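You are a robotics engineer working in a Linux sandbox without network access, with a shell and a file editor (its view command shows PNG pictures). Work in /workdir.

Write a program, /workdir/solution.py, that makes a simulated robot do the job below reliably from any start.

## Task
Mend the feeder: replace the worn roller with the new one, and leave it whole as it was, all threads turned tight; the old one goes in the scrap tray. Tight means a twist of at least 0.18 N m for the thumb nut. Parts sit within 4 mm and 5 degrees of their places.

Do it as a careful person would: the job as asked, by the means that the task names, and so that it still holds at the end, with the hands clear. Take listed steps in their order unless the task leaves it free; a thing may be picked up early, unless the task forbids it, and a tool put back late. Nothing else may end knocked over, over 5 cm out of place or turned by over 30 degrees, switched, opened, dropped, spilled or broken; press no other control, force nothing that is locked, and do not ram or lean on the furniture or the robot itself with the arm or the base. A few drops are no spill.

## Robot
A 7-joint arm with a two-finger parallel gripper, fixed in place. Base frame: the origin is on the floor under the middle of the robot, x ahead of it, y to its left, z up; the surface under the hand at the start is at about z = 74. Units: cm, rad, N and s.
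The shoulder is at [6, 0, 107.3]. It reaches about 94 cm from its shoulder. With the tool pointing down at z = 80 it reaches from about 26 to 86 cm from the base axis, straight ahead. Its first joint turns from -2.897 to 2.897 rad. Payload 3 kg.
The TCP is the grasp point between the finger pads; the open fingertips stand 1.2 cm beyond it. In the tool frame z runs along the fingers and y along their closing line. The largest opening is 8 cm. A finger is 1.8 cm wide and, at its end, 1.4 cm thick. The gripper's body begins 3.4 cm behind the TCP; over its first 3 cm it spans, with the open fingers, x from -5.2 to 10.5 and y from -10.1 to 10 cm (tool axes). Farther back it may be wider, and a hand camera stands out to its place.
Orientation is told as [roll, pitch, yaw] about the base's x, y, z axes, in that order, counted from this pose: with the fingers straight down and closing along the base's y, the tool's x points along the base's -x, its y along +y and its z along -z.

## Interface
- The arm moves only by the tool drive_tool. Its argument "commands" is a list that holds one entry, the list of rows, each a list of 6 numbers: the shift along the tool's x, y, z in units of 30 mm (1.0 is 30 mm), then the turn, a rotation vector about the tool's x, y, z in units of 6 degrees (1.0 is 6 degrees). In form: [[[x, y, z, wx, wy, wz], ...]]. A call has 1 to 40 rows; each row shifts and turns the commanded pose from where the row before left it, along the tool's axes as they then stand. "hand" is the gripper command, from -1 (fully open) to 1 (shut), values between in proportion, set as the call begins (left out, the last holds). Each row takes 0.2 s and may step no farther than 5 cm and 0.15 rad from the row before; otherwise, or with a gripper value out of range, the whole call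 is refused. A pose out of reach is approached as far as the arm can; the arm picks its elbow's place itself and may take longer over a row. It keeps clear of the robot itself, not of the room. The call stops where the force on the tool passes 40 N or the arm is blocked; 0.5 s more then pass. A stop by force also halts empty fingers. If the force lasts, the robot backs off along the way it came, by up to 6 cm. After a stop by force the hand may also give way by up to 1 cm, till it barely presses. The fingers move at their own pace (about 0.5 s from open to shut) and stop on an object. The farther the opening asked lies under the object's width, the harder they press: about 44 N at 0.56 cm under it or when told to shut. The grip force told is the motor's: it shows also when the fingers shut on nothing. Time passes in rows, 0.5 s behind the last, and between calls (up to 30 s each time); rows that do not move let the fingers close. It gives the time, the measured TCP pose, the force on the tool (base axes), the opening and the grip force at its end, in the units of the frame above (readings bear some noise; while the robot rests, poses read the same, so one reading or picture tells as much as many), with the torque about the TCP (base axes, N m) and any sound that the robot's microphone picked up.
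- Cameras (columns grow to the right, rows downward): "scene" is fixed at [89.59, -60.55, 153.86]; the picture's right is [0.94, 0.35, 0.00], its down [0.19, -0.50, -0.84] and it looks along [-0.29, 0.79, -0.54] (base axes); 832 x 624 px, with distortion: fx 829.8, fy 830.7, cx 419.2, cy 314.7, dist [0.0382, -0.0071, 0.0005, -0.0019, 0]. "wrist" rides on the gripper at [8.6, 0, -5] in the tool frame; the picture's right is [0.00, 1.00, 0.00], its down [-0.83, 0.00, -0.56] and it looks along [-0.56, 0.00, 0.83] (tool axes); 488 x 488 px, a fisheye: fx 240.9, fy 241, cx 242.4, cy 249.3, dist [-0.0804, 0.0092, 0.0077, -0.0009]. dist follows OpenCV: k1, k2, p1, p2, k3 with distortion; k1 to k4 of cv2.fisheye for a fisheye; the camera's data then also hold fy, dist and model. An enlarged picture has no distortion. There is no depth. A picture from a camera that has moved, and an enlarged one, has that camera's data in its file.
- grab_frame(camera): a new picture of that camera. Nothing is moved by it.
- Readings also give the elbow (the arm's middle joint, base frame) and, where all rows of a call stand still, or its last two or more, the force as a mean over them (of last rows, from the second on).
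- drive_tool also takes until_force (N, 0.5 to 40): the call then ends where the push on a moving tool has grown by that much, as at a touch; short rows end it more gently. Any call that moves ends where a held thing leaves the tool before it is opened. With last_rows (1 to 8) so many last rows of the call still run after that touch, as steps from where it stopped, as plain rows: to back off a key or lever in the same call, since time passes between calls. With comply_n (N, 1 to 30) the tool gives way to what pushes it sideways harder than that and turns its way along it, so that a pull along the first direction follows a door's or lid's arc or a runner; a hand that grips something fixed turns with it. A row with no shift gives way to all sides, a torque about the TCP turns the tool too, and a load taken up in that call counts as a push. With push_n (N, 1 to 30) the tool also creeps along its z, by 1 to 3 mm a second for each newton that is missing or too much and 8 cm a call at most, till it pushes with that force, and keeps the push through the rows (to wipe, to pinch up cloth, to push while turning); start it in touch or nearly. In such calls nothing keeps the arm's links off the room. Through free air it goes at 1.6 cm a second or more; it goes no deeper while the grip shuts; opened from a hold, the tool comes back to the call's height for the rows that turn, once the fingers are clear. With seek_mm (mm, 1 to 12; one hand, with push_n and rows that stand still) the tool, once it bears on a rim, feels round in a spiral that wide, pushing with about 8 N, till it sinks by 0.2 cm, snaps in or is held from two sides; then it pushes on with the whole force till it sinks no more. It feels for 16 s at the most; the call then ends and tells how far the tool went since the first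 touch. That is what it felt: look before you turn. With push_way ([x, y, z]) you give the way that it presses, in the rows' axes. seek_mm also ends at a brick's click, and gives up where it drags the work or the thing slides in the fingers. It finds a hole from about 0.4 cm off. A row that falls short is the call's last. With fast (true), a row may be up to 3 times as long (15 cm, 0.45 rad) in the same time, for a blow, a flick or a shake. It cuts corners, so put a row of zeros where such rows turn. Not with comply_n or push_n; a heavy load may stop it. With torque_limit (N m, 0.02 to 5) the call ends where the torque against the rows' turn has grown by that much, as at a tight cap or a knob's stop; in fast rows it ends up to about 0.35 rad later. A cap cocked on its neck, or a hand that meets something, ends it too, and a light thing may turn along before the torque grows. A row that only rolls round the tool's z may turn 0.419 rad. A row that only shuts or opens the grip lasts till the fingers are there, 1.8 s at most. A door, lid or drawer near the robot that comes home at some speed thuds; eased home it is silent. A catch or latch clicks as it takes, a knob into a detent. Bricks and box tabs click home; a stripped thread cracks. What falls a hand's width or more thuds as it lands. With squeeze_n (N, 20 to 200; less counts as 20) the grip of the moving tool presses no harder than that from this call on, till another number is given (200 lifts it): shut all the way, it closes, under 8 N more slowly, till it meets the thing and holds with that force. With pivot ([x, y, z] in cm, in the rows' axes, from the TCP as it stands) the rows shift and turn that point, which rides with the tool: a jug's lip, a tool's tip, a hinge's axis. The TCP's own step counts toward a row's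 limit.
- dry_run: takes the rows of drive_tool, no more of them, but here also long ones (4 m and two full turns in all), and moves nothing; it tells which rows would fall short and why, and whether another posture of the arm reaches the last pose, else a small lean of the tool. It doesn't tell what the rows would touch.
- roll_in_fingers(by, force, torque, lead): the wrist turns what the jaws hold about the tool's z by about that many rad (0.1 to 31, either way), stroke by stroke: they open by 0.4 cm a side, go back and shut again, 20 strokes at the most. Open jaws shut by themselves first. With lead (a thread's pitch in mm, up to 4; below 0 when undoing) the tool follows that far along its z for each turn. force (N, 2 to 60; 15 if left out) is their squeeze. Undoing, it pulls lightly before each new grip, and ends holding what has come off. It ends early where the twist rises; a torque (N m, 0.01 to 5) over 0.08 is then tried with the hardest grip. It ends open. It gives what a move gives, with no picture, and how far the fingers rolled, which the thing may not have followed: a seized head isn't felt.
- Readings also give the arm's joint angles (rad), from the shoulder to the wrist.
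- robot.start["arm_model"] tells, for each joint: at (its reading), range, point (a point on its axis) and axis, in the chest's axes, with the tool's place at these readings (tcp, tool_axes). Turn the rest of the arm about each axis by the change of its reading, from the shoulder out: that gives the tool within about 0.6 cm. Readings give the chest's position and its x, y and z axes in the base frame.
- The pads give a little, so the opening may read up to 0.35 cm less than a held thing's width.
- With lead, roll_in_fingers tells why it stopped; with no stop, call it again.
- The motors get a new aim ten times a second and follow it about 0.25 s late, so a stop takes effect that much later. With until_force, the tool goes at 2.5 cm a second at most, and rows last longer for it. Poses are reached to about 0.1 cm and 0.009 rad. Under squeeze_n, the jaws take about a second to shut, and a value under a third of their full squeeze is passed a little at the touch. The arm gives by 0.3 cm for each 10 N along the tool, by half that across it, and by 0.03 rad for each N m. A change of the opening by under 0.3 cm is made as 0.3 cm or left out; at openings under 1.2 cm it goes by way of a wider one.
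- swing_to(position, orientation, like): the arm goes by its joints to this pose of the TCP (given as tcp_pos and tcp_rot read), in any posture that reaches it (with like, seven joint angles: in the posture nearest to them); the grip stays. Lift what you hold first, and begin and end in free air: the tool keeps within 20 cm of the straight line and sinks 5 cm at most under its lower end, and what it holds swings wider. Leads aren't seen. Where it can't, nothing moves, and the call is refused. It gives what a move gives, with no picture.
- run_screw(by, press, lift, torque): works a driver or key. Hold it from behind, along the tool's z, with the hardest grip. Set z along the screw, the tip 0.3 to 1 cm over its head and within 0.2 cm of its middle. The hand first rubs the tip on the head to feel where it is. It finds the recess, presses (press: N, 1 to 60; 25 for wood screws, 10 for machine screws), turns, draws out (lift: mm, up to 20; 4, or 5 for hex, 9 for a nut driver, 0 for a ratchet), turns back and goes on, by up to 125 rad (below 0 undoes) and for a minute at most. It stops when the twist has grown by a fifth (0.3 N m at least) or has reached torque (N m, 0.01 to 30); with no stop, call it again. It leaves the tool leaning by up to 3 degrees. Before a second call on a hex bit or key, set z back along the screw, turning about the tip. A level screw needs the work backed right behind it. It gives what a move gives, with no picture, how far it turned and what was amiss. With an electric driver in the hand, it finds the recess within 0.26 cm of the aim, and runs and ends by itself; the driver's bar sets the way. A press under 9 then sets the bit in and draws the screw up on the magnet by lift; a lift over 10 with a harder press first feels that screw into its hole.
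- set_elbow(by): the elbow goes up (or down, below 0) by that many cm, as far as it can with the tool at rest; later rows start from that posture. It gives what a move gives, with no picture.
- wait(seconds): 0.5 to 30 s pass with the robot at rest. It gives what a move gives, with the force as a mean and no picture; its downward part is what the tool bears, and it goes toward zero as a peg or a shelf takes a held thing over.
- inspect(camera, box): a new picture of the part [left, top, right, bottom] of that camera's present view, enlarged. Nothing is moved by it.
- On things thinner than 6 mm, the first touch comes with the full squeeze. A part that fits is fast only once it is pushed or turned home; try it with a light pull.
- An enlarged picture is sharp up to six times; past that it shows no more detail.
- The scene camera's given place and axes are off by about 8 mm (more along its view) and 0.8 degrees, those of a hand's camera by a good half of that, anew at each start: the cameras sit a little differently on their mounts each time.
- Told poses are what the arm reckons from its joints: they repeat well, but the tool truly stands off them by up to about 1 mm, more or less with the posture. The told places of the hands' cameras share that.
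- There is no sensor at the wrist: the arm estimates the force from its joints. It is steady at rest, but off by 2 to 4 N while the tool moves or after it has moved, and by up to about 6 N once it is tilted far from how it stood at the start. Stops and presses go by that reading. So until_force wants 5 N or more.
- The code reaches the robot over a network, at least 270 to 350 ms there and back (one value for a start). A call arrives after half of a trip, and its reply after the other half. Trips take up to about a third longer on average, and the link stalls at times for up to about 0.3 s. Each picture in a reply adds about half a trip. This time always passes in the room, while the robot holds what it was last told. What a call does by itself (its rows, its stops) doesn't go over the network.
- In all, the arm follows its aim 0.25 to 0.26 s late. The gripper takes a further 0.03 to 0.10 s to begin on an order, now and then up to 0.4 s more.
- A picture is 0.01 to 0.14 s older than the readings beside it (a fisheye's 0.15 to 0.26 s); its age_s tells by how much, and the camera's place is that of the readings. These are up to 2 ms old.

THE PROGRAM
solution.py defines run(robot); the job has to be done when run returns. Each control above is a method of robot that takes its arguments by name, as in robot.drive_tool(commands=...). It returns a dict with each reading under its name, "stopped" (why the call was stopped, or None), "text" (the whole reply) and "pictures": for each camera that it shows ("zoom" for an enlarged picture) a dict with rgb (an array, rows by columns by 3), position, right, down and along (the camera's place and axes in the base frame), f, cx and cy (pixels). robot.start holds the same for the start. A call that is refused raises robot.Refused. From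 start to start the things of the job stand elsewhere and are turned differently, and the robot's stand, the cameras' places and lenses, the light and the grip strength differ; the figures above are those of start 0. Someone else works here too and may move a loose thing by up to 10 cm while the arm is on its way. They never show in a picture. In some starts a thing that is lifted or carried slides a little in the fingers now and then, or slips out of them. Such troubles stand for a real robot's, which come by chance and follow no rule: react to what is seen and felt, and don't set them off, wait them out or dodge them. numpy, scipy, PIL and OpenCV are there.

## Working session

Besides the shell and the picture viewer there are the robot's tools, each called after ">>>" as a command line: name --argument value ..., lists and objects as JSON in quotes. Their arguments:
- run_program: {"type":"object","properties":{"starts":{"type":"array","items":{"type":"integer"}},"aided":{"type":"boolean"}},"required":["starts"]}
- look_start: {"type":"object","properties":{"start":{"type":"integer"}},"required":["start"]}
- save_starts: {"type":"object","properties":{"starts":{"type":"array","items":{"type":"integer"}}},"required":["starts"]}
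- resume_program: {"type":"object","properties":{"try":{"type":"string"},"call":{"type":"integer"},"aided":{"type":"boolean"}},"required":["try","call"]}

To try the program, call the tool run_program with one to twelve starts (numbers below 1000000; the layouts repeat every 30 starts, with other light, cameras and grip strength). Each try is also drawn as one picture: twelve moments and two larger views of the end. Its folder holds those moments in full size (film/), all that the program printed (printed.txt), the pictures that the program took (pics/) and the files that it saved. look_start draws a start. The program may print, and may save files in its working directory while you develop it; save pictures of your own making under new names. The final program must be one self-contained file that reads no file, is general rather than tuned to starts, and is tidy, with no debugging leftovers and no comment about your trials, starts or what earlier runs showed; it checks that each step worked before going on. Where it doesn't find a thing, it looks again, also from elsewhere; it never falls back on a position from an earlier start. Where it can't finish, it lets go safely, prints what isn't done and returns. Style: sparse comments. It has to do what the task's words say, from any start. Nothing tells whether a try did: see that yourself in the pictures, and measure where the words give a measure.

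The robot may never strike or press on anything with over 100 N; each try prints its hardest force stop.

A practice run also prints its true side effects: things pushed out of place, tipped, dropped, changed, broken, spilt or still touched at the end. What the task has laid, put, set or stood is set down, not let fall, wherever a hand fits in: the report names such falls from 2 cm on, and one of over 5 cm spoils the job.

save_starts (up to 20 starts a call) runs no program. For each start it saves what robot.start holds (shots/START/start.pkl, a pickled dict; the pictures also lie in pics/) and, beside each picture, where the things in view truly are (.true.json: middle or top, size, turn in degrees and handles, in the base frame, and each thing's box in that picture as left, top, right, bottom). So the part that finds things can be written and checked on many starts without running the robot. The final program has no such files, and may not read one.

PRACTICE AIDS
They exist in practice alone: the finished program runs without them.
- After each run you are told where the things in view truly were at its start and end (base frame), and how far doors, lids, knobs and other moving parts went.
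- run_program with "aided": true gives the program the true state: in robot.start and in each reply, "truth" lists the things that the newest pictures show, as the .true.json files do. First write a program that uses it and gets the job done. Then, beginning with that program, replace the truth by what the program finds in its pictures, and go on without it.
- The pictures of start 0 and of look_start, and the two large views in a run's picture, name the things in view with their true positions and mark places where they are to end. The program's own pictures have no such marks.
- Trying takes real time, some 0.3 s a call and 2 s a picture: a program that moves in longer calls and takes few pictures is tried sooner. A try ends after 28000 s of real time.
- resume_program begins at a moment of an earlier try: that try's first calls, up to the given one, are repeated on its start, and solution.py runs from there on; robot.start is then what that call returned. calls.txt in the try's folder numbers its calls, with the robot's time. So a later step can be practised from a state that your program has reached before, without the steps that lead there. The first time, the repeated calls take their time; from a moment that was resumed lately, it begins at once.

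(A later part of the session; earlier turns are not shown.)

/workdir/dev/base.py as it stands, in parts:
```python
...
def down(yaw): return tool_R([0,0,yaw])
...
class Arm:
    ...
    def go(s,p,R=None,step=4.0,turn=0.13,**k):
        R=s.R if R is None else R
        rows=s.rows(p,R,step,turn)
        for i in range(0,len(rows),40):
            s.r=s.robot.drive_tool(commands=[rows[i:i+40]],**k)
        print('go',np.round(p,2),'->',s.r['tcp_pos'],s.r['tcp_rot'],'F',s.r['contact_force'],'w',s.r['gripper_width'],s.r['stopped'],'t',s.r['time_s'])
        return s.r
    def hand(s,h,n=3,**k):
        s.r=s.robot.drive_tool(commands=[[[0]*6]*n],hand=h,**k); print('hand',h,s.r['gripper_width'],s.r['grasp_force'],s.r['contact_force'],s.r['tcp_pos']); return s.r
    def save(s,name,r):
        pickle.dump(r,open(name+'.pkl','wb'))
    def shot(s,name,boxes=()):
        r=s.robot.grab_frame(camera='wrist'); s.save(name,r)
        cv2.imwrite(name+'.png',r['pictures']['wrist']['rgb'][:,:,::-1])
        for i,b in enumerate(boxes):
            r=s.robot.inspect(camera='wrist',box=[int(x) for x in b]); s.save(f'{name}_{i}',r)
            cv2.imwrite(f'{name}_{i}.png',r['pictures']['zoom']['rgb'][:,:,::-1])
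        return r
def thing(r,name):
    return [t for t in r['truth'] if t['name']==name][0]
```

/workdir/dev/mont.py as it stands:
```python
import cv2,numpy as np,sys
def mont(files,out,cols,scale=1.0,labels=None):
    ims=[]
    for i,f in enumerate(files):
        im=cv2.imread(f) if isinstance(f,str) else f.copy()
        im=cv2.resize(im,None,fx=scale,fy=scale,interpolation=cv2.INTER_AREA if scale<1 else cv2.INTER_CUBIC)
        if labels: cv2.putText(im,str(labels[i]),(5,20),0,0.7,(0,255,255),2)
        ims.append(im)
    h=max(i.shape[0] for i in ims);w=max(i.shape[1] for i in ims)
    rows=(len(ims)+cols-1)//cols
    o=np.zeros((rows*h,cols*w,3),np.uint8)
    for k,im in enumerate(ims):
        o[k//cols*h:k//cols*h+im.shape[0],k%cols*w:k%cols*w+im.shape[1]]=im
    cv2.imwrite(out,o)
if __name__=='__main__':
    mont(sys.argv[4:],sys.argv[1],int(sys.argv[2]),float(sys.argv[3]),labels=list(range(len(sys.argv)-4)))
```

>>> resume_program --try "005_start15" --call 29 --aided true

```text
start 15: the program ran to its end; ended at 261 s after 8 calls; force stops 0; side effects: wf nut is still touched; picture: runs/006_start15/film.png
truly, at the start (base frame, cm): new roller middle [58.9, 8.6, 76.0], turned 33.0 degrees; pressure bar middle [71.5, -5.0, 82.5], turned -90.0 degrees; thumb nut middle [71.5, -13.8, 83.2], turned -90.0 degrees; worn roller middle [71.5, -5.5, 78.5], turned -90.0 degrees; scrap tray top [77.3, -31.1, 74.4], turned -71.0 degrees
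truly, at the end (base frame, cm): new roller middle [58.9, 8.6, 76.0], turned 33.0 degrees; pressure bar middle [71.5, -5.0, 82.5], turned -90.0 degrees; thumb nut middle [71.4, -13.9, 87.6], turned -90.0 degrees; worn roller middle [71.5, -5.5, 78.5], turned -90.0 degrees; scrap tray top [77.3, -31.1, 74.4], turned -71.0 degrees; scrap tray middle [77.3, -31.1, 75.7], turned -71.0 degrees; leaflet middle [94.2, 5.5, 87.3], turned -84.0 degrees; roller cradle middle [72.7, 20.7, 75.8], turned -114.0 degrees
go [ 71.5  -13.8   84.45] -> [71.47, -13.8, 84.55] [0.003, -0.005, 0.789] F [-1.3, -0.4, -0.1] w 4.77 None t 244.8
time_s: 253.8
tcp_pos: [71.41, -13.97, 84.94]
tcp_rot: [-0.004, 0.0, -2.699]
contact_force: [-1.2, 0.4, -2.7]
moment: [0.12, -0.04, -0.13]
gripper_width: 3.06
grasp_force: 23.3
joint angles: [-0.74, 0.757, 0.609, 1.709, -0.545, 0.853, -3.475]
elbow: [28.79, -14.5, 125.59]
chest position: [-0.0, 0.01, 107.3]
chest axes: [[1.0, 0.0, 0.0], [0.0, 1.0, 0.0], [0.0, 0.0, 1.0]]
fingers rolled: -2.793
strokes: 2
stopped: it has come off its thread and is still held
{'name': 'thumb nut', 'centre': [71.5, -13.8, 84.4], 'size': [3.2, 3.2, 1.8], 'yaw': 70.0, 'tilt': 1, 'foot_top_z': [83.5, 85.3]}
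go [ 71.41 -13.97  87.94] -> [71.41, -13.98, 88.1] [0.004, 0.002, 0.785] F [0.4, 0.1, -4.0] w 3.06 None t 260.0
{'name': 'thumb nut', 'centre': [71.4, -13.9, 87.6], 'size': [3.2, 3.2, 1.8], 'yaw': -90.0, 'tilt': 0, 'foot_top_z': [86.7, 88.5]}
```

```bash
cd /workdir; cat runs/006_start15/calls.txt | tail -9; cat > dev/e4.py <<'E'
def run(robot):
    a=Arm(robot)
    r=robot.grab_frame(camera='scene')
    b=thing(r,'pressure bar'); c=np.array(b['centre']); yaw=np.radians(b['yaw'])
    u=np.array([np.cos(yaw),np.sin(yaw),0]); v=np.array([-u[1],u[0],0]); z=np.array([0,0,1.])
    O=c.copy(); O[2]=0
    P=lambda a_,b_,c_: O+a_*u+b_*v+c_*z
    R=down(yaw+np.pi*0.75)
    a.go(P(8.8,0,92),R)
    a.go(P(14,-14,92),R)
    a.go(P(14,-14,77),R)
    a.go(P(14,-14,74.9),R,step=0.5,until_force=6)
    a.hand(-0.25)
    r=a.shot('nutdown',[[160,250,330,420]]); print(thing(r,'thumb nut'))
    a.go(P(14,-14,92),R)
    R=down(yaw+np.pi)
    a.go(P(0,0,92),R)
    a.shot('b0',[[180,60,310,190],[180,270,310,400]])
    a.go(P(0,0,85),R,step=2)
    a.go(P(0,0,83.7),R,step=0.5,until_force=6)
    a.hand(1,squeeze_n=60,n=6)
    a.shot('b1',[[180,40,310,170],[160,250,330,420]])
    a.go(P(0,0,85),R,step=0.3,until_force=10)
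    r=a.shot('b2',[[180,40,310,170],[160,250,330,420]]); print(thing(r,'pressure bar'))
    a.go(P(0,0,90),R,step=1,until_force=10)
    r=a.shot('b3',[[180,40,310,170],[160,250,330,420]]); print(thing(r,'pressure bar'))
    r=robot.inspect(camera='scene',box=[280,240,480,440]); cv2.imwrite('s1.png',r['pictures']['zoom']['rgb'][:,:,::-1])
    a.go(P(0,-20,90),R)
    a.go(P(0,-20,79),R)
    a.go(P(0,-20,75),R,step=0.5,until_force=6)
    a.hand(-0.25)
    r=a.shot('b4'); print(thing(r,'pressure bar'))
    a.go(P(0,-20,92),R,hand=-1)
    r=robot.inspect(camera='scene',box=[280,280,480,480]); cv2.imwrite('s2.png',r['pictures']['zoom']['rgb'][:,:,::-1])
    a.go(P(0,0,92),R)
    a.shot('r0',[[160,60,330,230],[160,170,330,340]])
    a.go(P(-8.6,0,92),R)
    a.shot('r1',[[160,10,330,180],[160,100,330,270]])
    R=down(yaw+np.pi/2)
    a.go(P(0,8,92),R)
    a.shot('r2',[[160,30,330,200],[80,30,250,200],[240,30,410,200]])
    a.go(P(0,-6,86),R)
    a.shot('r3',[[160,150,330,320],[80,150,250,320],[240,150,410,320]])
E
cat dev/base.py dev/e4.py > solution.py
```

```text
29 243.2 s inspect
30 243.7 s grab_frame
31 244.8 s drive_tool
32 253.8 s roll_in_fingers
33 254.1 s grab_frame
34 254.6 s inspect
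35 260.0 s drive_tool
36 260.3 s grab_frame
37 260.8 s inspect
```

>>> resume_program --try "006_start15" --call 37 --aided true

```text
start 15: the program ran to its end; ended at 319 s after 53 calls; force stops 0; side effects: none; picture: runs/007_start15/film.png
truly, at the start (base frame, cm): new roller middle [58.9, 8.6, 76.0], turned 33.0 degrees; pressure bar middle [71.5, -5.0, 82.5], turned -90.0 degrees; thumb nut middle [71.5, -13.8, 83.2], turned -90.0 degrees; worn roller middle [71.5, -5.5, 78.5], turned -90.0 degrees; scrap tray top [77.3, -31.1, 74.4], turned -71.0 degrees
truly, at the end (base frame, cm): new roller middle [58.9, 8.6, 76.0], turned 33.0 degrees; pressure bar middle [51.6, -5.0, 75.6], turned -90.0 degrees; thumb nut middle [57.5, -19.0, 74.9], turned -90.0 degrees; worn roller middle [71.5, -5.5, 78.5], turned -90.0 degrees; scrap tray top [77.3, -31.1, 74.4], turned -71.0 degrees; roller cradle middle [72.7, 20.7, 75.8], turned -114.0 degrees; leaflet middle [94.2, 5.5, 87.3], turned -84.0 degrees; scrap tray middle [77.3, -31.1, 75.7], turned -71.0 degrees
row 5: the force on the tool changed by as much as was asked; the commanded pose now lies on the row's line, as far along as the tool got t 267.7
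hand -0.25 4.98 0.1 [-0.1, -0.2, -0.7] [57.51, -18.99, 75.44]
{'name': 'thumb nut', 'centre': [57.5, -19.0, 74.9], 'size': [3.2, 3.2, 1.8], 'yaw': -90.0, 'tilt': 0, 'foot_top_z': [74.0, 75.8]}
go [ 57.5 -19.   92. ] -> [57.47, -19.02, 91.99] [0.004, 0.0, 0.778] F [-0.1, -0.3, -1.7] w 4.98 None t 272.3
go [71.5 -5.  92. ] -> [71.47, -4.85, 91.95] [0.005, 0.003, 1.578] F [-1.2, -1.0, -0.4] w 4.98 None t 274.8
go [71.5 -5.  85. ] -> [71.58, -5.06, 85.05] [-0.003, -0.002, 1.566] F [-0.7, 0.0, -0.8] w 4.98 None t 278.1
go [71.5 -5.  83.7] -> [71.49, -5.02, 83.61] [-0.002, -0.002, 1.566] F [-0.7, 0.6, -1.3] w 4.98 None t 279.5
hand 1 1.77 33.1 [0.9, 1.5, -2.0] [71.5, -5.03, 83.63]
go [71.5 -5.  85. ] -> [71.45, -4.96, 84.95] [0.0, -0.005, 1.572] F [-1.0, -0.9, -4.7] w 1.77 None t 285.0
{'name': 'pressure bar', 'centre': [71.5, -4.9, 83.8], 'size': [20.8, 3.2, 3.2], 'yaw': -90.0, 'tilt': 1, 'foot_top_z': [82.1, 85.5]}
go [71.5 -5.  90. ] -> [71.51, -5.0, 90.06] [0.002, 0.005, 1.565] F [-2.8, -0.8, -2.6] w 1.77 None t 289.3
{'name': 'pressure bar', 'centre': [71.5, -5.0, 88.9], 'size': [20.8, 3.2, 3.2], 'yaw': -90.0, 'tilt': 0, 'foot_top_z': [87.3, 90.5]}
go [51.5 -5.  90. ] -> [51.63, -5.01, 89.97] [0.0, -0.005, 1.573] F [-0.7, 0.5, -3.5] w 1.77 None t 294.3
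go [51.5 -5.  79. ] -> [51.47, -5.04, 78.98] [-0.002, 0.004, 1.573] F [-0.1, 0.4, -3.2] w 1.77 None t 295.7
go [51.5 -5.  75. ] -> [51.57, -4.97, 76.74] [0.0, 0.002, 1.573] F [-1.1, 0.4, -3.9] w 1.8 stopped in row 7: the force on the tool changed by as much as was asked; the commanded pose now lies on the row's line, as far along as the tool got t 297.9
hand -0.25 4.98 0.0 [-0.5, 0.5, -2.6] [51.49, -5.01, 76.73]
{'name': 'pressure bar', 'centre': [51.6, -5.0, 75.6], 'size': [20.8, 3.2, 3.2], 'yaw': -90.0, 'tilt': 0, 'foot_top_z': [74.0, 77.2]}
go [51.5 -5.  92. ] -> [51.43, -4.99, 91.94] [0.0, -0.005, 1.564] F [-1.3, -0.4, -1.9] w 7.98 None t 302.4
go [71.5 -5.  92. ] -> [71.48, -5.05, 91.98] [0.005, 0.005, 1.573] F [-3.1, -1.2, -0.4] w 7.98 None t 304.9
go [71.5  3.6 92. ] -> [71.5, 3.58, 92.12] [-0.007, 0.0, 1.571] F [-0.5, -2.6, -1.9] w 7.98 None t 308.0
go [79.5 -5.  92. ] -> [79.48, -4.96, 91.88] [0.005, 0.003, 0.002] F [-1.2, -1.4, -3.4] w 7.98 None t 313.0
go [65.5 -5.  86. ] -> [65.56, -5.01, 86.05] [0.0, -0.006, 0.0] F [1.9, -0.1, -1.1] w 7.98 None t 316.7
```

```bash
cd /workdir/runs/007_start15; python3 ../../dev/mont.py ../../dev/m.png 4 1 b0_0.png b1.png b1_0.png b1_1.png b2_0.png b3.png b3_0.png b3_1.png;  python3 ../../dev/mont.py ../../dev/m2.png 4 1 r0.png r0_0.png r1.png r1_1.png r2.png r2_0.png r2_1.png r2_2.png r3.png r3_0.png r3_1.png r3_2.png; python3 ../../dev/mont.py ../../dev/m3.png 2 1 s1.png s2.png
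```

```text
(no output)
```

View /workdir/dev/m.png

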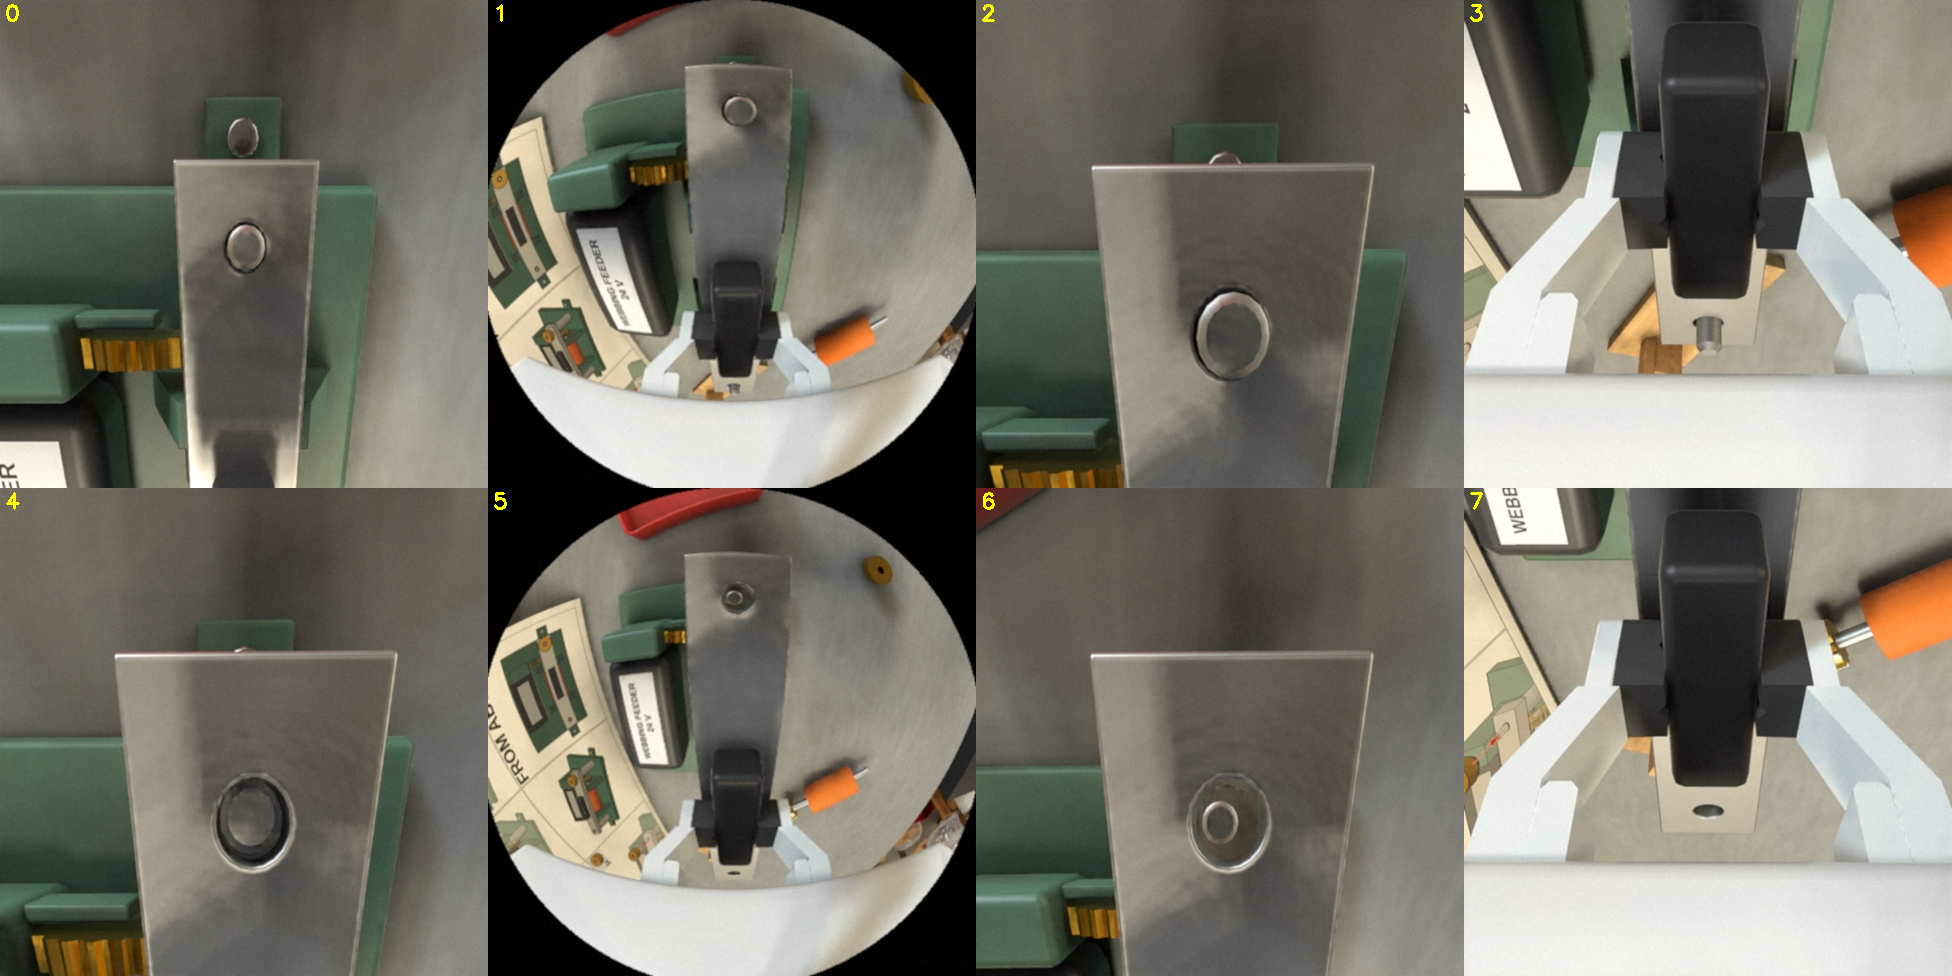

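View /workdir/dev/m2.png

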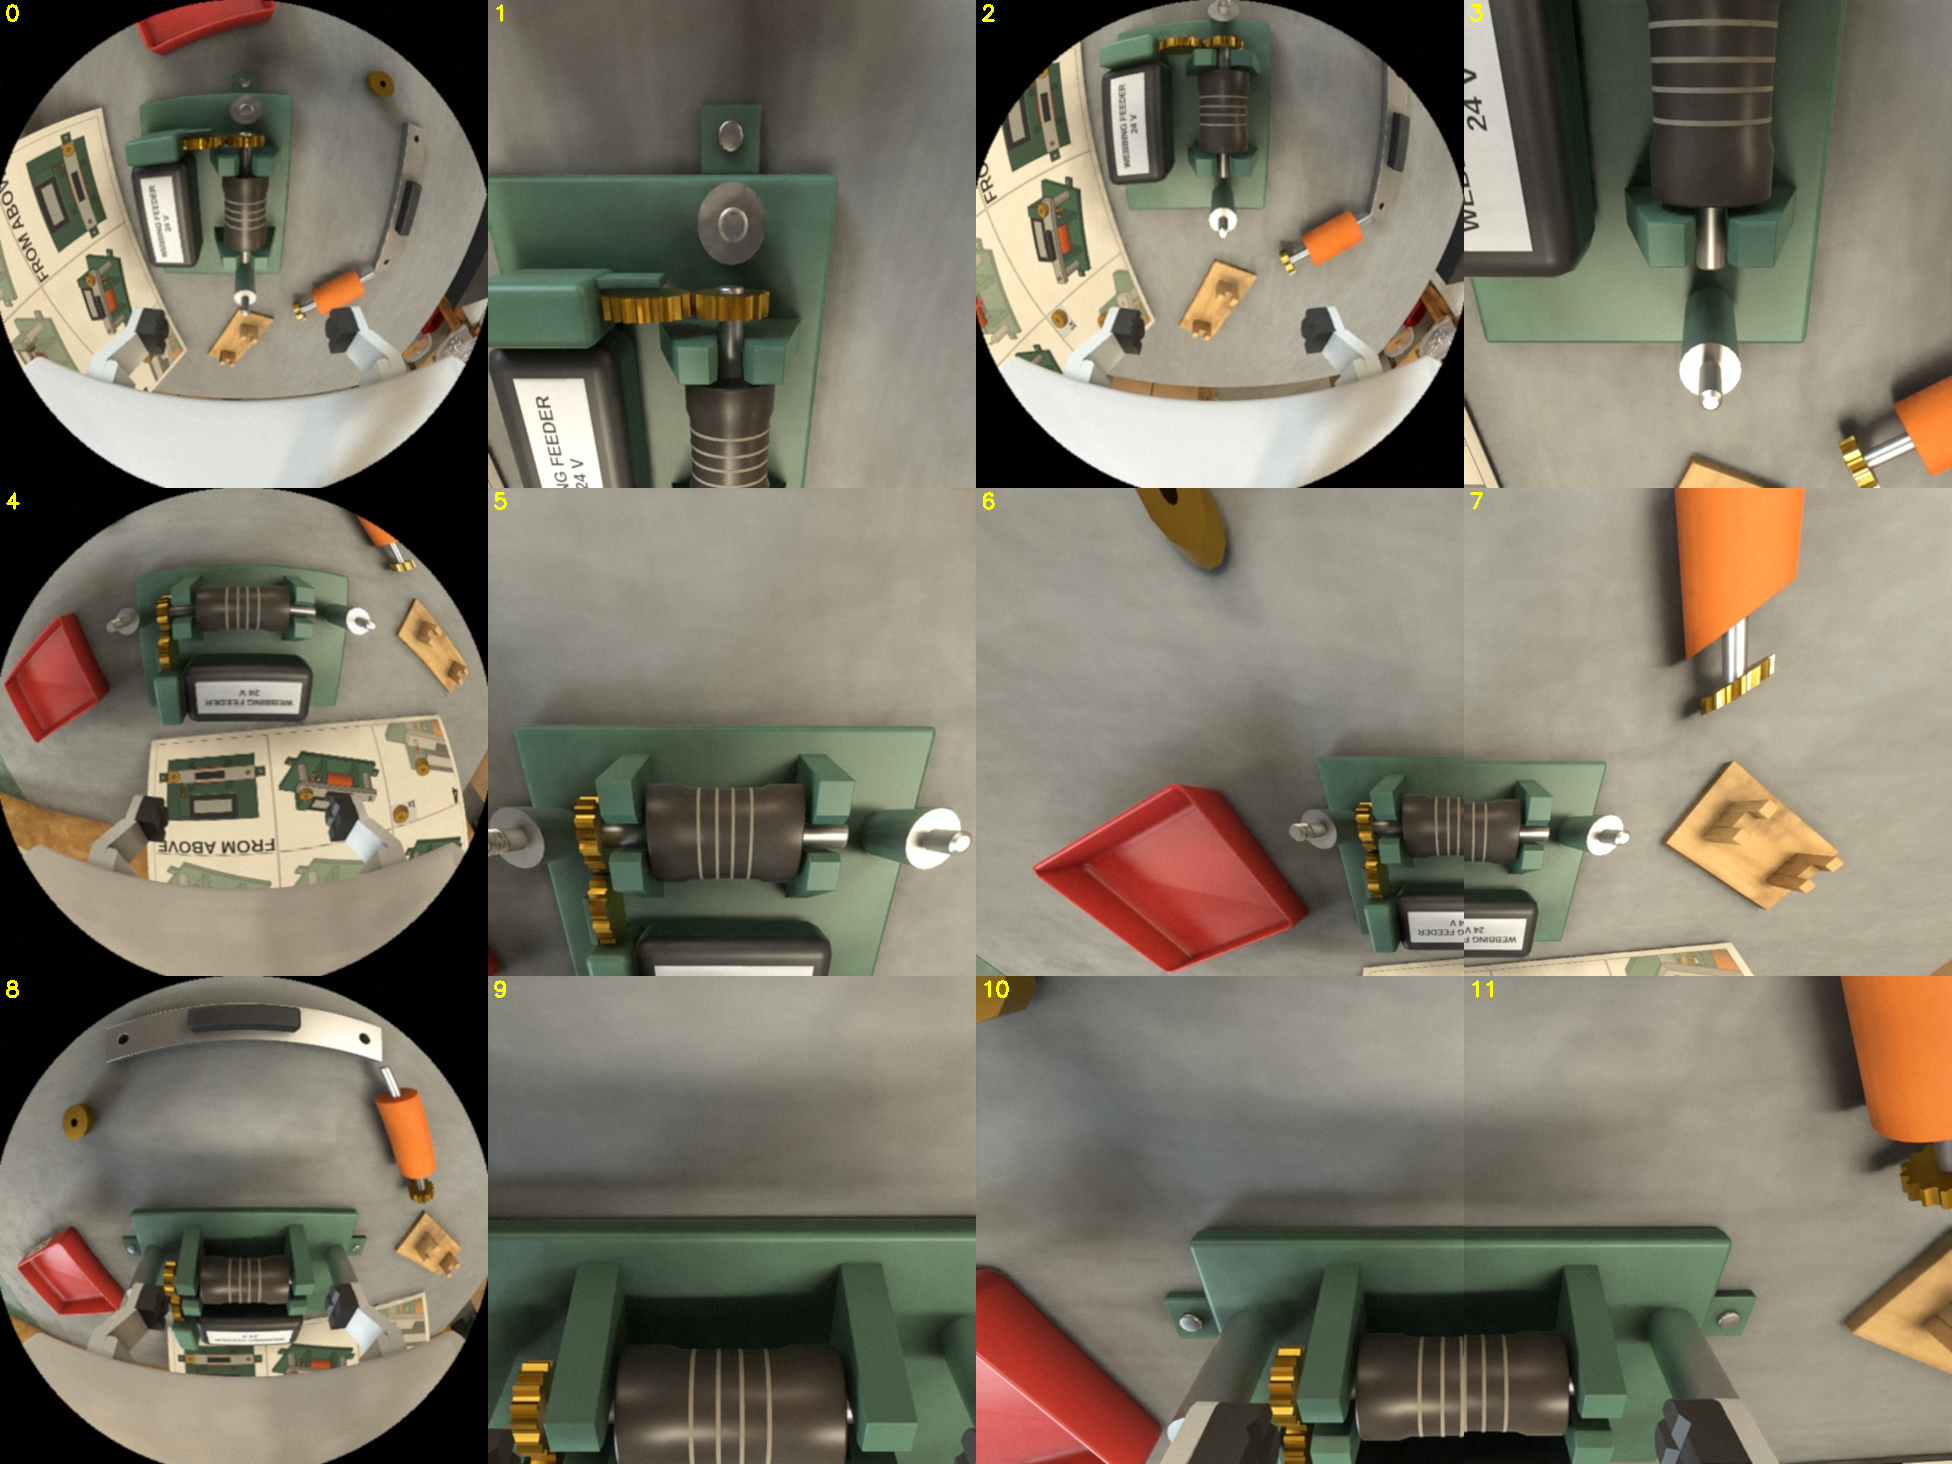

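View /workdir/dev/m3.png

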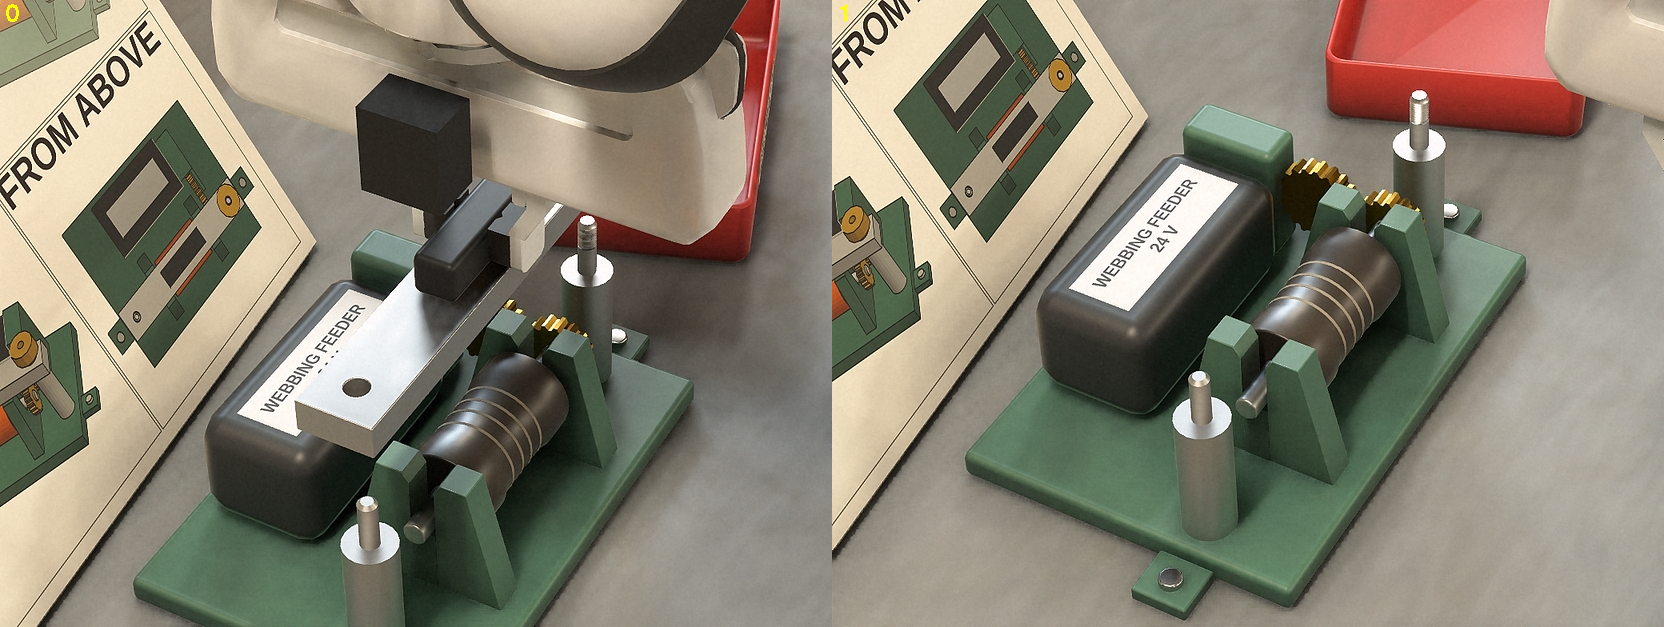

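```bash
cd /workdir; cat > dev/cam0.py <<'E'
import numpy as np, cv2, pickle
from scipy.spatial.transform import Rotation as Rot
def load(f):
    r=pickle.load(open(f,'rb')); return list(r['pictures'].values())[0], r
def project(pic,P,dp=np.zeros(3)):
    A=np.array([pic['right'],pic['down'],pic['along']]); q=(P-pic['position']-dp)@A.T
    f=pic['f']; fy=pic.get('fy',f); m=pic.get('model')
    if m=='fisheye':
        r=np.hypot(q[...,0],q[...,1])+1e-9; th=np.arctan2(r,q[...,2]); k=pic['dist']; t2=th*th
        s=th*(1+t2*(k[0]+t2*(k[1]+t2*(k[2]+t2*k[3]))))/r
        x,y=q[...,0]*s,q[...,1]*s
    else:
        x,y=q[...,0]/q[...,2],q[...,1]/q[...,2]
        if m=='radial':
            k1,k2,p1,p2,k3=pic['dist']; r2=x*x+y*y; g=1+r2*(k1+r2*(k2+r2*k3))
            x,y=x*g+2*p1*x*y+p2*(r2+2*x*x),y*g+p1*(r2+2*y*y)+2*p2*x*y
    return np.stack([f*x+pic['cx'],fy*y+pic['cy']],-1)
def ortho(pic,O,a,b,ar,br,res=0.025,grid=1):
    A,B=np.meshgrid(np.arange(ar[0],ar[1],res),np.arange(br[1],br[0],-res))
    uv=project(pic,O+A[...,None]*a+B[...,None]*b).astype(np.float32)
    im=cv2.remap(pic['rgb'],uv[...,0],uv[...,1],cv2.INTER_CUBIC)[:,:,::-1].copy()
    if grid:
        for x in np.arange(np.ceil(ar[0]),ar[1],grid):
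            for y in np.arange(np.ceil(br[0]),br[1],grid):
                c=(int(round((x-ar[0])/res)),int(round((br[1]-y)/res)))
                cv2.circle(im,c,2 if x%5==0 and y%5==0 else 1,(0,0,255) if x%5==0 or y%5==0 else (255,255,0),-1)
            if x%2==0: cv2.putText(im,'%d'%x,(int((x-ar[0])/res)-5,12),0,0.4,(0,255,255))
        for y in np.arange(np.ceil(br[0]),br[1],grid):
            if y%2==0: cv2.putText(im,'%d'%y,(0,int((br[1]-y)/res)+4),0,0.4,(0,255,255))
    return im
E
python3 - <<'E'
import sys; sys.path.insert(0,'dev')
from cam0 import *; from mont import mont
O=np.array([71.5,-5,0]);u=np.array([0,-1.,0]);v=np.array([1.,0,0]);z=np.array([0,0,1.])
p,_=load('runs/007_start15/r2.pkl'); p1,_=load('runs/007_start15/r0.pkl')
ims=[ortho(q,O+z*h,u,v,(-14,14),(-7,12),0.03) for q,h in [(p,75.0),(p,80.7),(p1,75.0),(p1,80.7)]]
mont(ims,'dev/m.png',2)
E
```

```text
(no output)
```

View /workdir/dev/m.png

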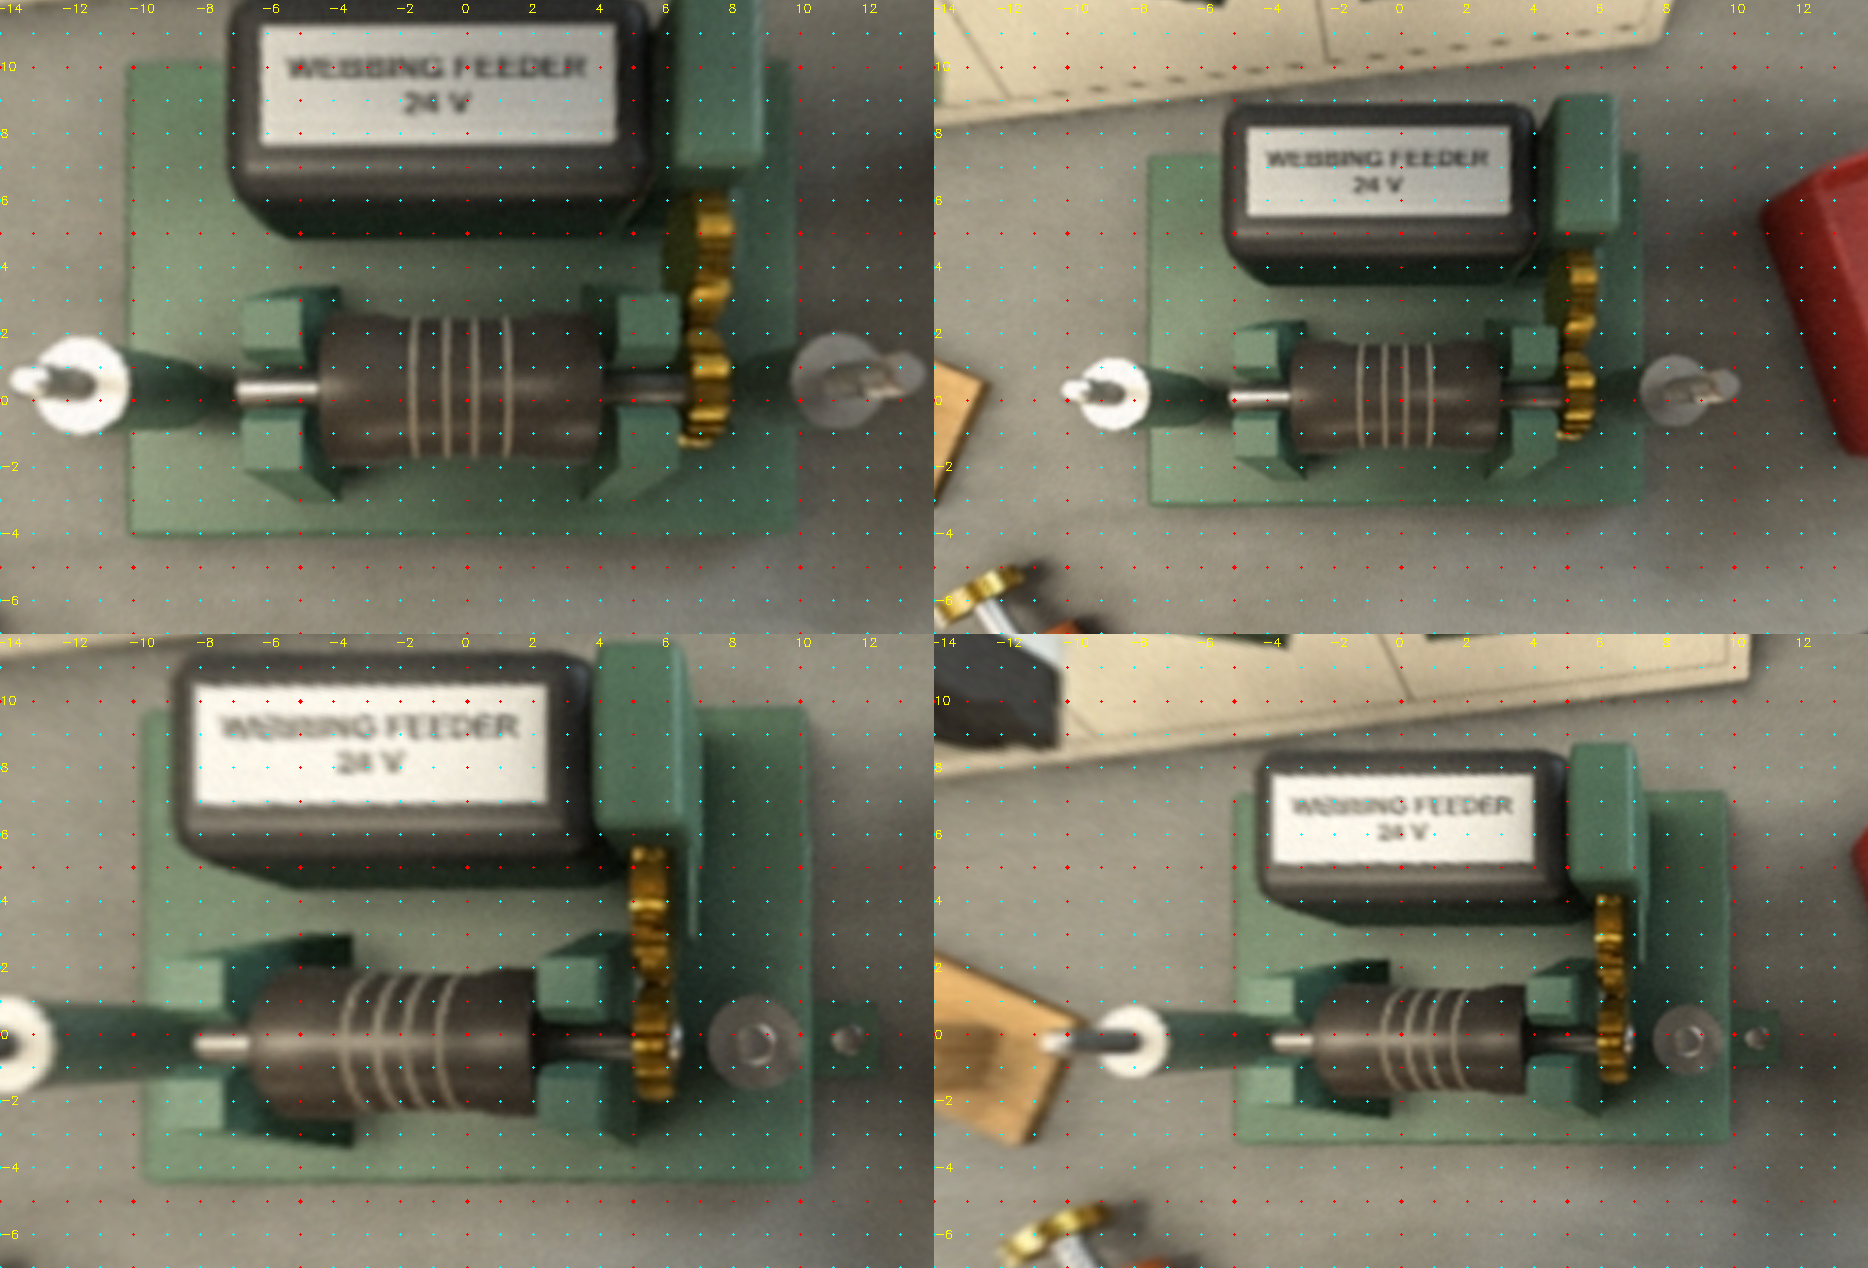

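```bash
cd /workdir; cat > dev/e5.py <<'E'
def run(robot):
    a=Arm(robot)
    b=thing(robot.start,'pressure bar'); c=np.array(b['centre']); yaw=np.radians(b['yaw'])
    u=np.array([np.cos(yaw),np.sin(yaw),0]); v=np.array([-u[1],u[0],0]); z=np.array([0,0,1.])
    O=c.copy(); O[2]=0
    P=lambda a_,b_,c_: O+a_*u+b_*v+c_*z
    def view(name,cam,yw,tilt):
        R=down(yaw+np.radians(yw))@Rot.from_euler('y',np.radians(tilt)).as_matrix()
        p=cam-R@np.array([8.6,0,-5])
        a.go(p,R,step=4.5,turn=0.14)
        a.hand(-1,2)
        a.shot(name)
    view('o1',P(-4,-10,116),90,10)
    view('c1',P(0,-4,98),90,15)
    view('c2',P(7,2,97),180,10)
    view('c3',P(-7,2,97),25,10)
    view('c4',P(0,-11,90),90,-12)
    r=robot.grab_frame(camera='scene'); a.save('sc',r)
E
cat dev/base.py dev/e5.py > solution.py
```

```text
(no output)
```

>>> run_program --starts '[0,22]' --aided true

```text
start 0: the program ran to its end; ended at 25 s after 16 calls; force stops 0; side effects: none; picture: runs/008_start0/film.png
truly, at the start (base frame, cm): new roller middle [37.9, 50.6, 76.0], turned 139.0 degrees; pressure bar middle [61.2, 47.0, 82.5], turned -45.0 degrees; thumb nut middle [67.4, 40.8, 83.2], turned -45.0 degrees; worn roller middle [61.5, 46.7, 78.5], turned -45.0 degrees; scrap tray top [75.3, 23.8, 74.4], turned -66.0 degrees; roller cradle middle [42.7, 64.7, 75.8], turned -79.0 degrees
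truly, at the end (base frame, cm): new roller middle [37.9, 50.6, 76.0], turned 139.0 degrees; pressure bar middle [61.2, 47.0, 82.5], turned -45.0 degrees; thumb nut middle [67.4, 40.8, 83.2], turned -45.0 degrees; worn roller middle [61.5, 46.7, 78.5], turned -45.0 degrees; scrap tray top [75.3, 23.8, 74.4], turned -66.0 degrees; leaflet middle [79.2, 65.5, 87.3], turned -44.0 degrees; roller cradle middle [42.7, 64.7, 75.8], turned -79.0 degrees; scrap tray middle [75.3, 23.8, 75.7], turned -66.0 degrees
go [ 56.68  48.13 109.58] -> [56.69, 48.14, 109.67] [0.003, 0.173, 0.789] F [-0.5, -0.8, -0.3] w 8.01 None t 1.9
hand -1 8.01 0.0 [-0.2, -0.3, -1.0] [56.71, 48.11, 109.59]
go [63.33 49.13 90.94] -> [62.68, 48.96, 92.49] [0.0, 0.253, 0.785] F [0.3, -0.9, 0.2] w 8.01 None t 5.8
hand -1 8.01 0.1 [0.3, -0.7, 0.3] [62.66, 48.97, 92.57]
go [62.19 48.84 90.58] -> [62.15, 48.77, 90.53] [-0.005, 0.18, 2.358] F [-1.2, 0.6, -0.8] w 8.01 None t 11.0
hand -1 8.01 0.1 [-1.0, 0.6, -0.6] [62.15, 48.78, 90.54]
go [64.81 50.76 90.58] -> [64.88, 50.78, 90.59] [-0.003, 0.18, -0.351] F [0.7, -0.3, -0.9] w 8.01 None t 17.6
hand -1 8.01 0.1 [0.6, 0.0, -1.3] [64.88, 50.81, 90.61]
go [60.11 45.91 86.9 ] -> [60.04, 45.9, 86.95] [-0.007, -0.211, 0.789] F [-0.7, -0.4, -0.1] w 8.01 None t 22.1
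hand -1 8.01 0.0 [-0.7, 0.0, -0.3] [60.04, 45.89, 86.95]

start 22: the program ran to its end; ended at 22 s after 16 calls; force stops 0; side effects: none; picture: runs/008_start22/film.png
truly, at the start (base frame, cm): new roller middle [55.0, 45.2, 76.0], turned -97.0 degrees; pressure bar middle [71.5, 35.0, 82.5], turned -90.0 degrees; thumb nut middle [71.5, 26.2, 83.2], turned -90.0 degrees; worn roller middle [71.5, 34.5, 78.5], turned -90.0 degrees; scrap tray top [85.2, 8.6, 74.4], turned -81.0 degrees
truly, at the end (base frame, cm): new roller middle [55.0, 45.2, 76.0], turned -97.0 degrees; pressure bar middle [71.5, 35.0, 82.5], turned -90.0 degrees; thumb nut middle [71.5, 26.2, 83.2], turned -90.0 degrees; worn roller middle [71.5, 34.5, 78.5], turned -90.0 degrees; scrap tray top [85.2, 8.6, 74.4], turned -81.0 degrees; roller cradle middle [67.9, 56.6, 75.8], turned -62.0 degrees; leaflet middle [94.9, 42.6, 87.3], turned -92.0 degrees; scrap tray middle [85.2, 8.6, 75.7], turned -81.0 degrees
go [ 69.1   39.   109.58] -> [68.43, 38.89, 109.65] [-0.002, 0.166, 0.002] F [1.5, 0.9, -0.3] w 8.0 None t 3.2
hand -1 8.0 0.1 [1.1, -0.3, 1.0] [68.41, 38.86, 109.53]
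go [74.51 35.   90.94] -> [72.14, 36.3, 97.35] [0.002, 0.225, -0.005] F [1.0, 0.4, 0.3] w 8.0 None t 7.0
hand -1 8.0 0.1 [0.7, 0.4, 0.5] [72.15, 36.3, 97.37]
go [73.5  35.6  90.58] -> [73.46, 35.62, 90.63] [0.002, 0.178, 1.578] F [0.2, -0.2, 0.1] w 8.0 None t 11.9
hand -1 8.0 0.0 [0.3, -0.7, 0.2] [73.47, 35.6, 90.62]
go [76.71 35.11 90.58] -> [74.38, 35.38, 90.6] [0.002, 0.171, 0.693] F [1.2, -0.8, 0.7] w 8.0 None t 15.8
hand -1 8.0 0.1 [1.1, -0.8, 0.6] [74.37, 35.38, 90.62]
go [69.95 35.   86.9 ] -> [69.96, 34.9, 86.92] [0.0, -0.208, -0.003] F [2.1, -0.4, 0.0] w 8.0 None t 19.8
hand -1 8.0 0.1 [2.2, -0.3, 0.0] [69.97, 34.91, 86.91]
```

```bash
cd /workdir/runs; python3 ../dev/mont.py ../dev/m.png 5 0.8 008_start0/{o1,c1,c2,c3,c4}.png 008_start22/{o1,c1,c2,c3,c4}.png
```

```text
(no output)
```

View /workdir/dev/m.png

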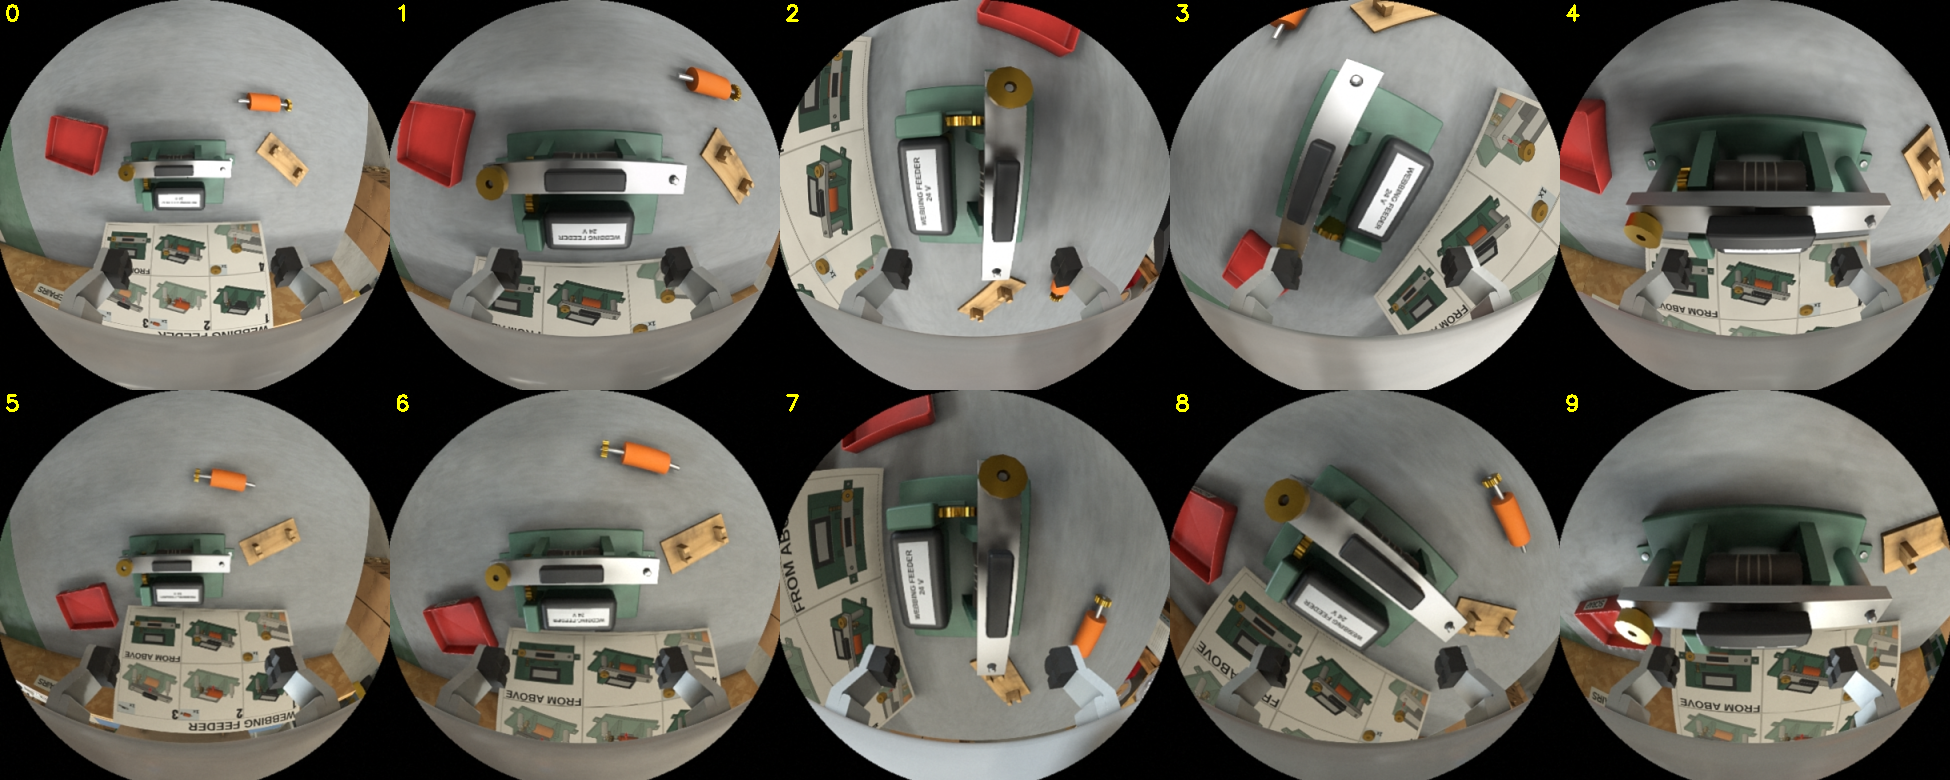

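```bash
cd /workdir; python3 - <<'E'
s=open('dev/e5.py').read()
i=s.index("    view('o1'"); j=s.index("    r=robot.grab_frame(camera='scene')")
s=s[:i]+"""    view('o1',P(-4,-13,116),90,0)
    view('c1',P(0,-7,99),90,0)
    view('c4',P(0,-12,91),90,-12)
    view('c3',P(-8,-3,99),35,0)
    view('c2',P(8,1,99),180,0)
    view('c5',P(7,7,99),225,0)
"""
open('dev/e5.py','w').write(s)
E
(echo "print=lambda *a,**k:None"; cat dev/base.py dev/e5.py) > solution.py
```

```text
(no output)
```

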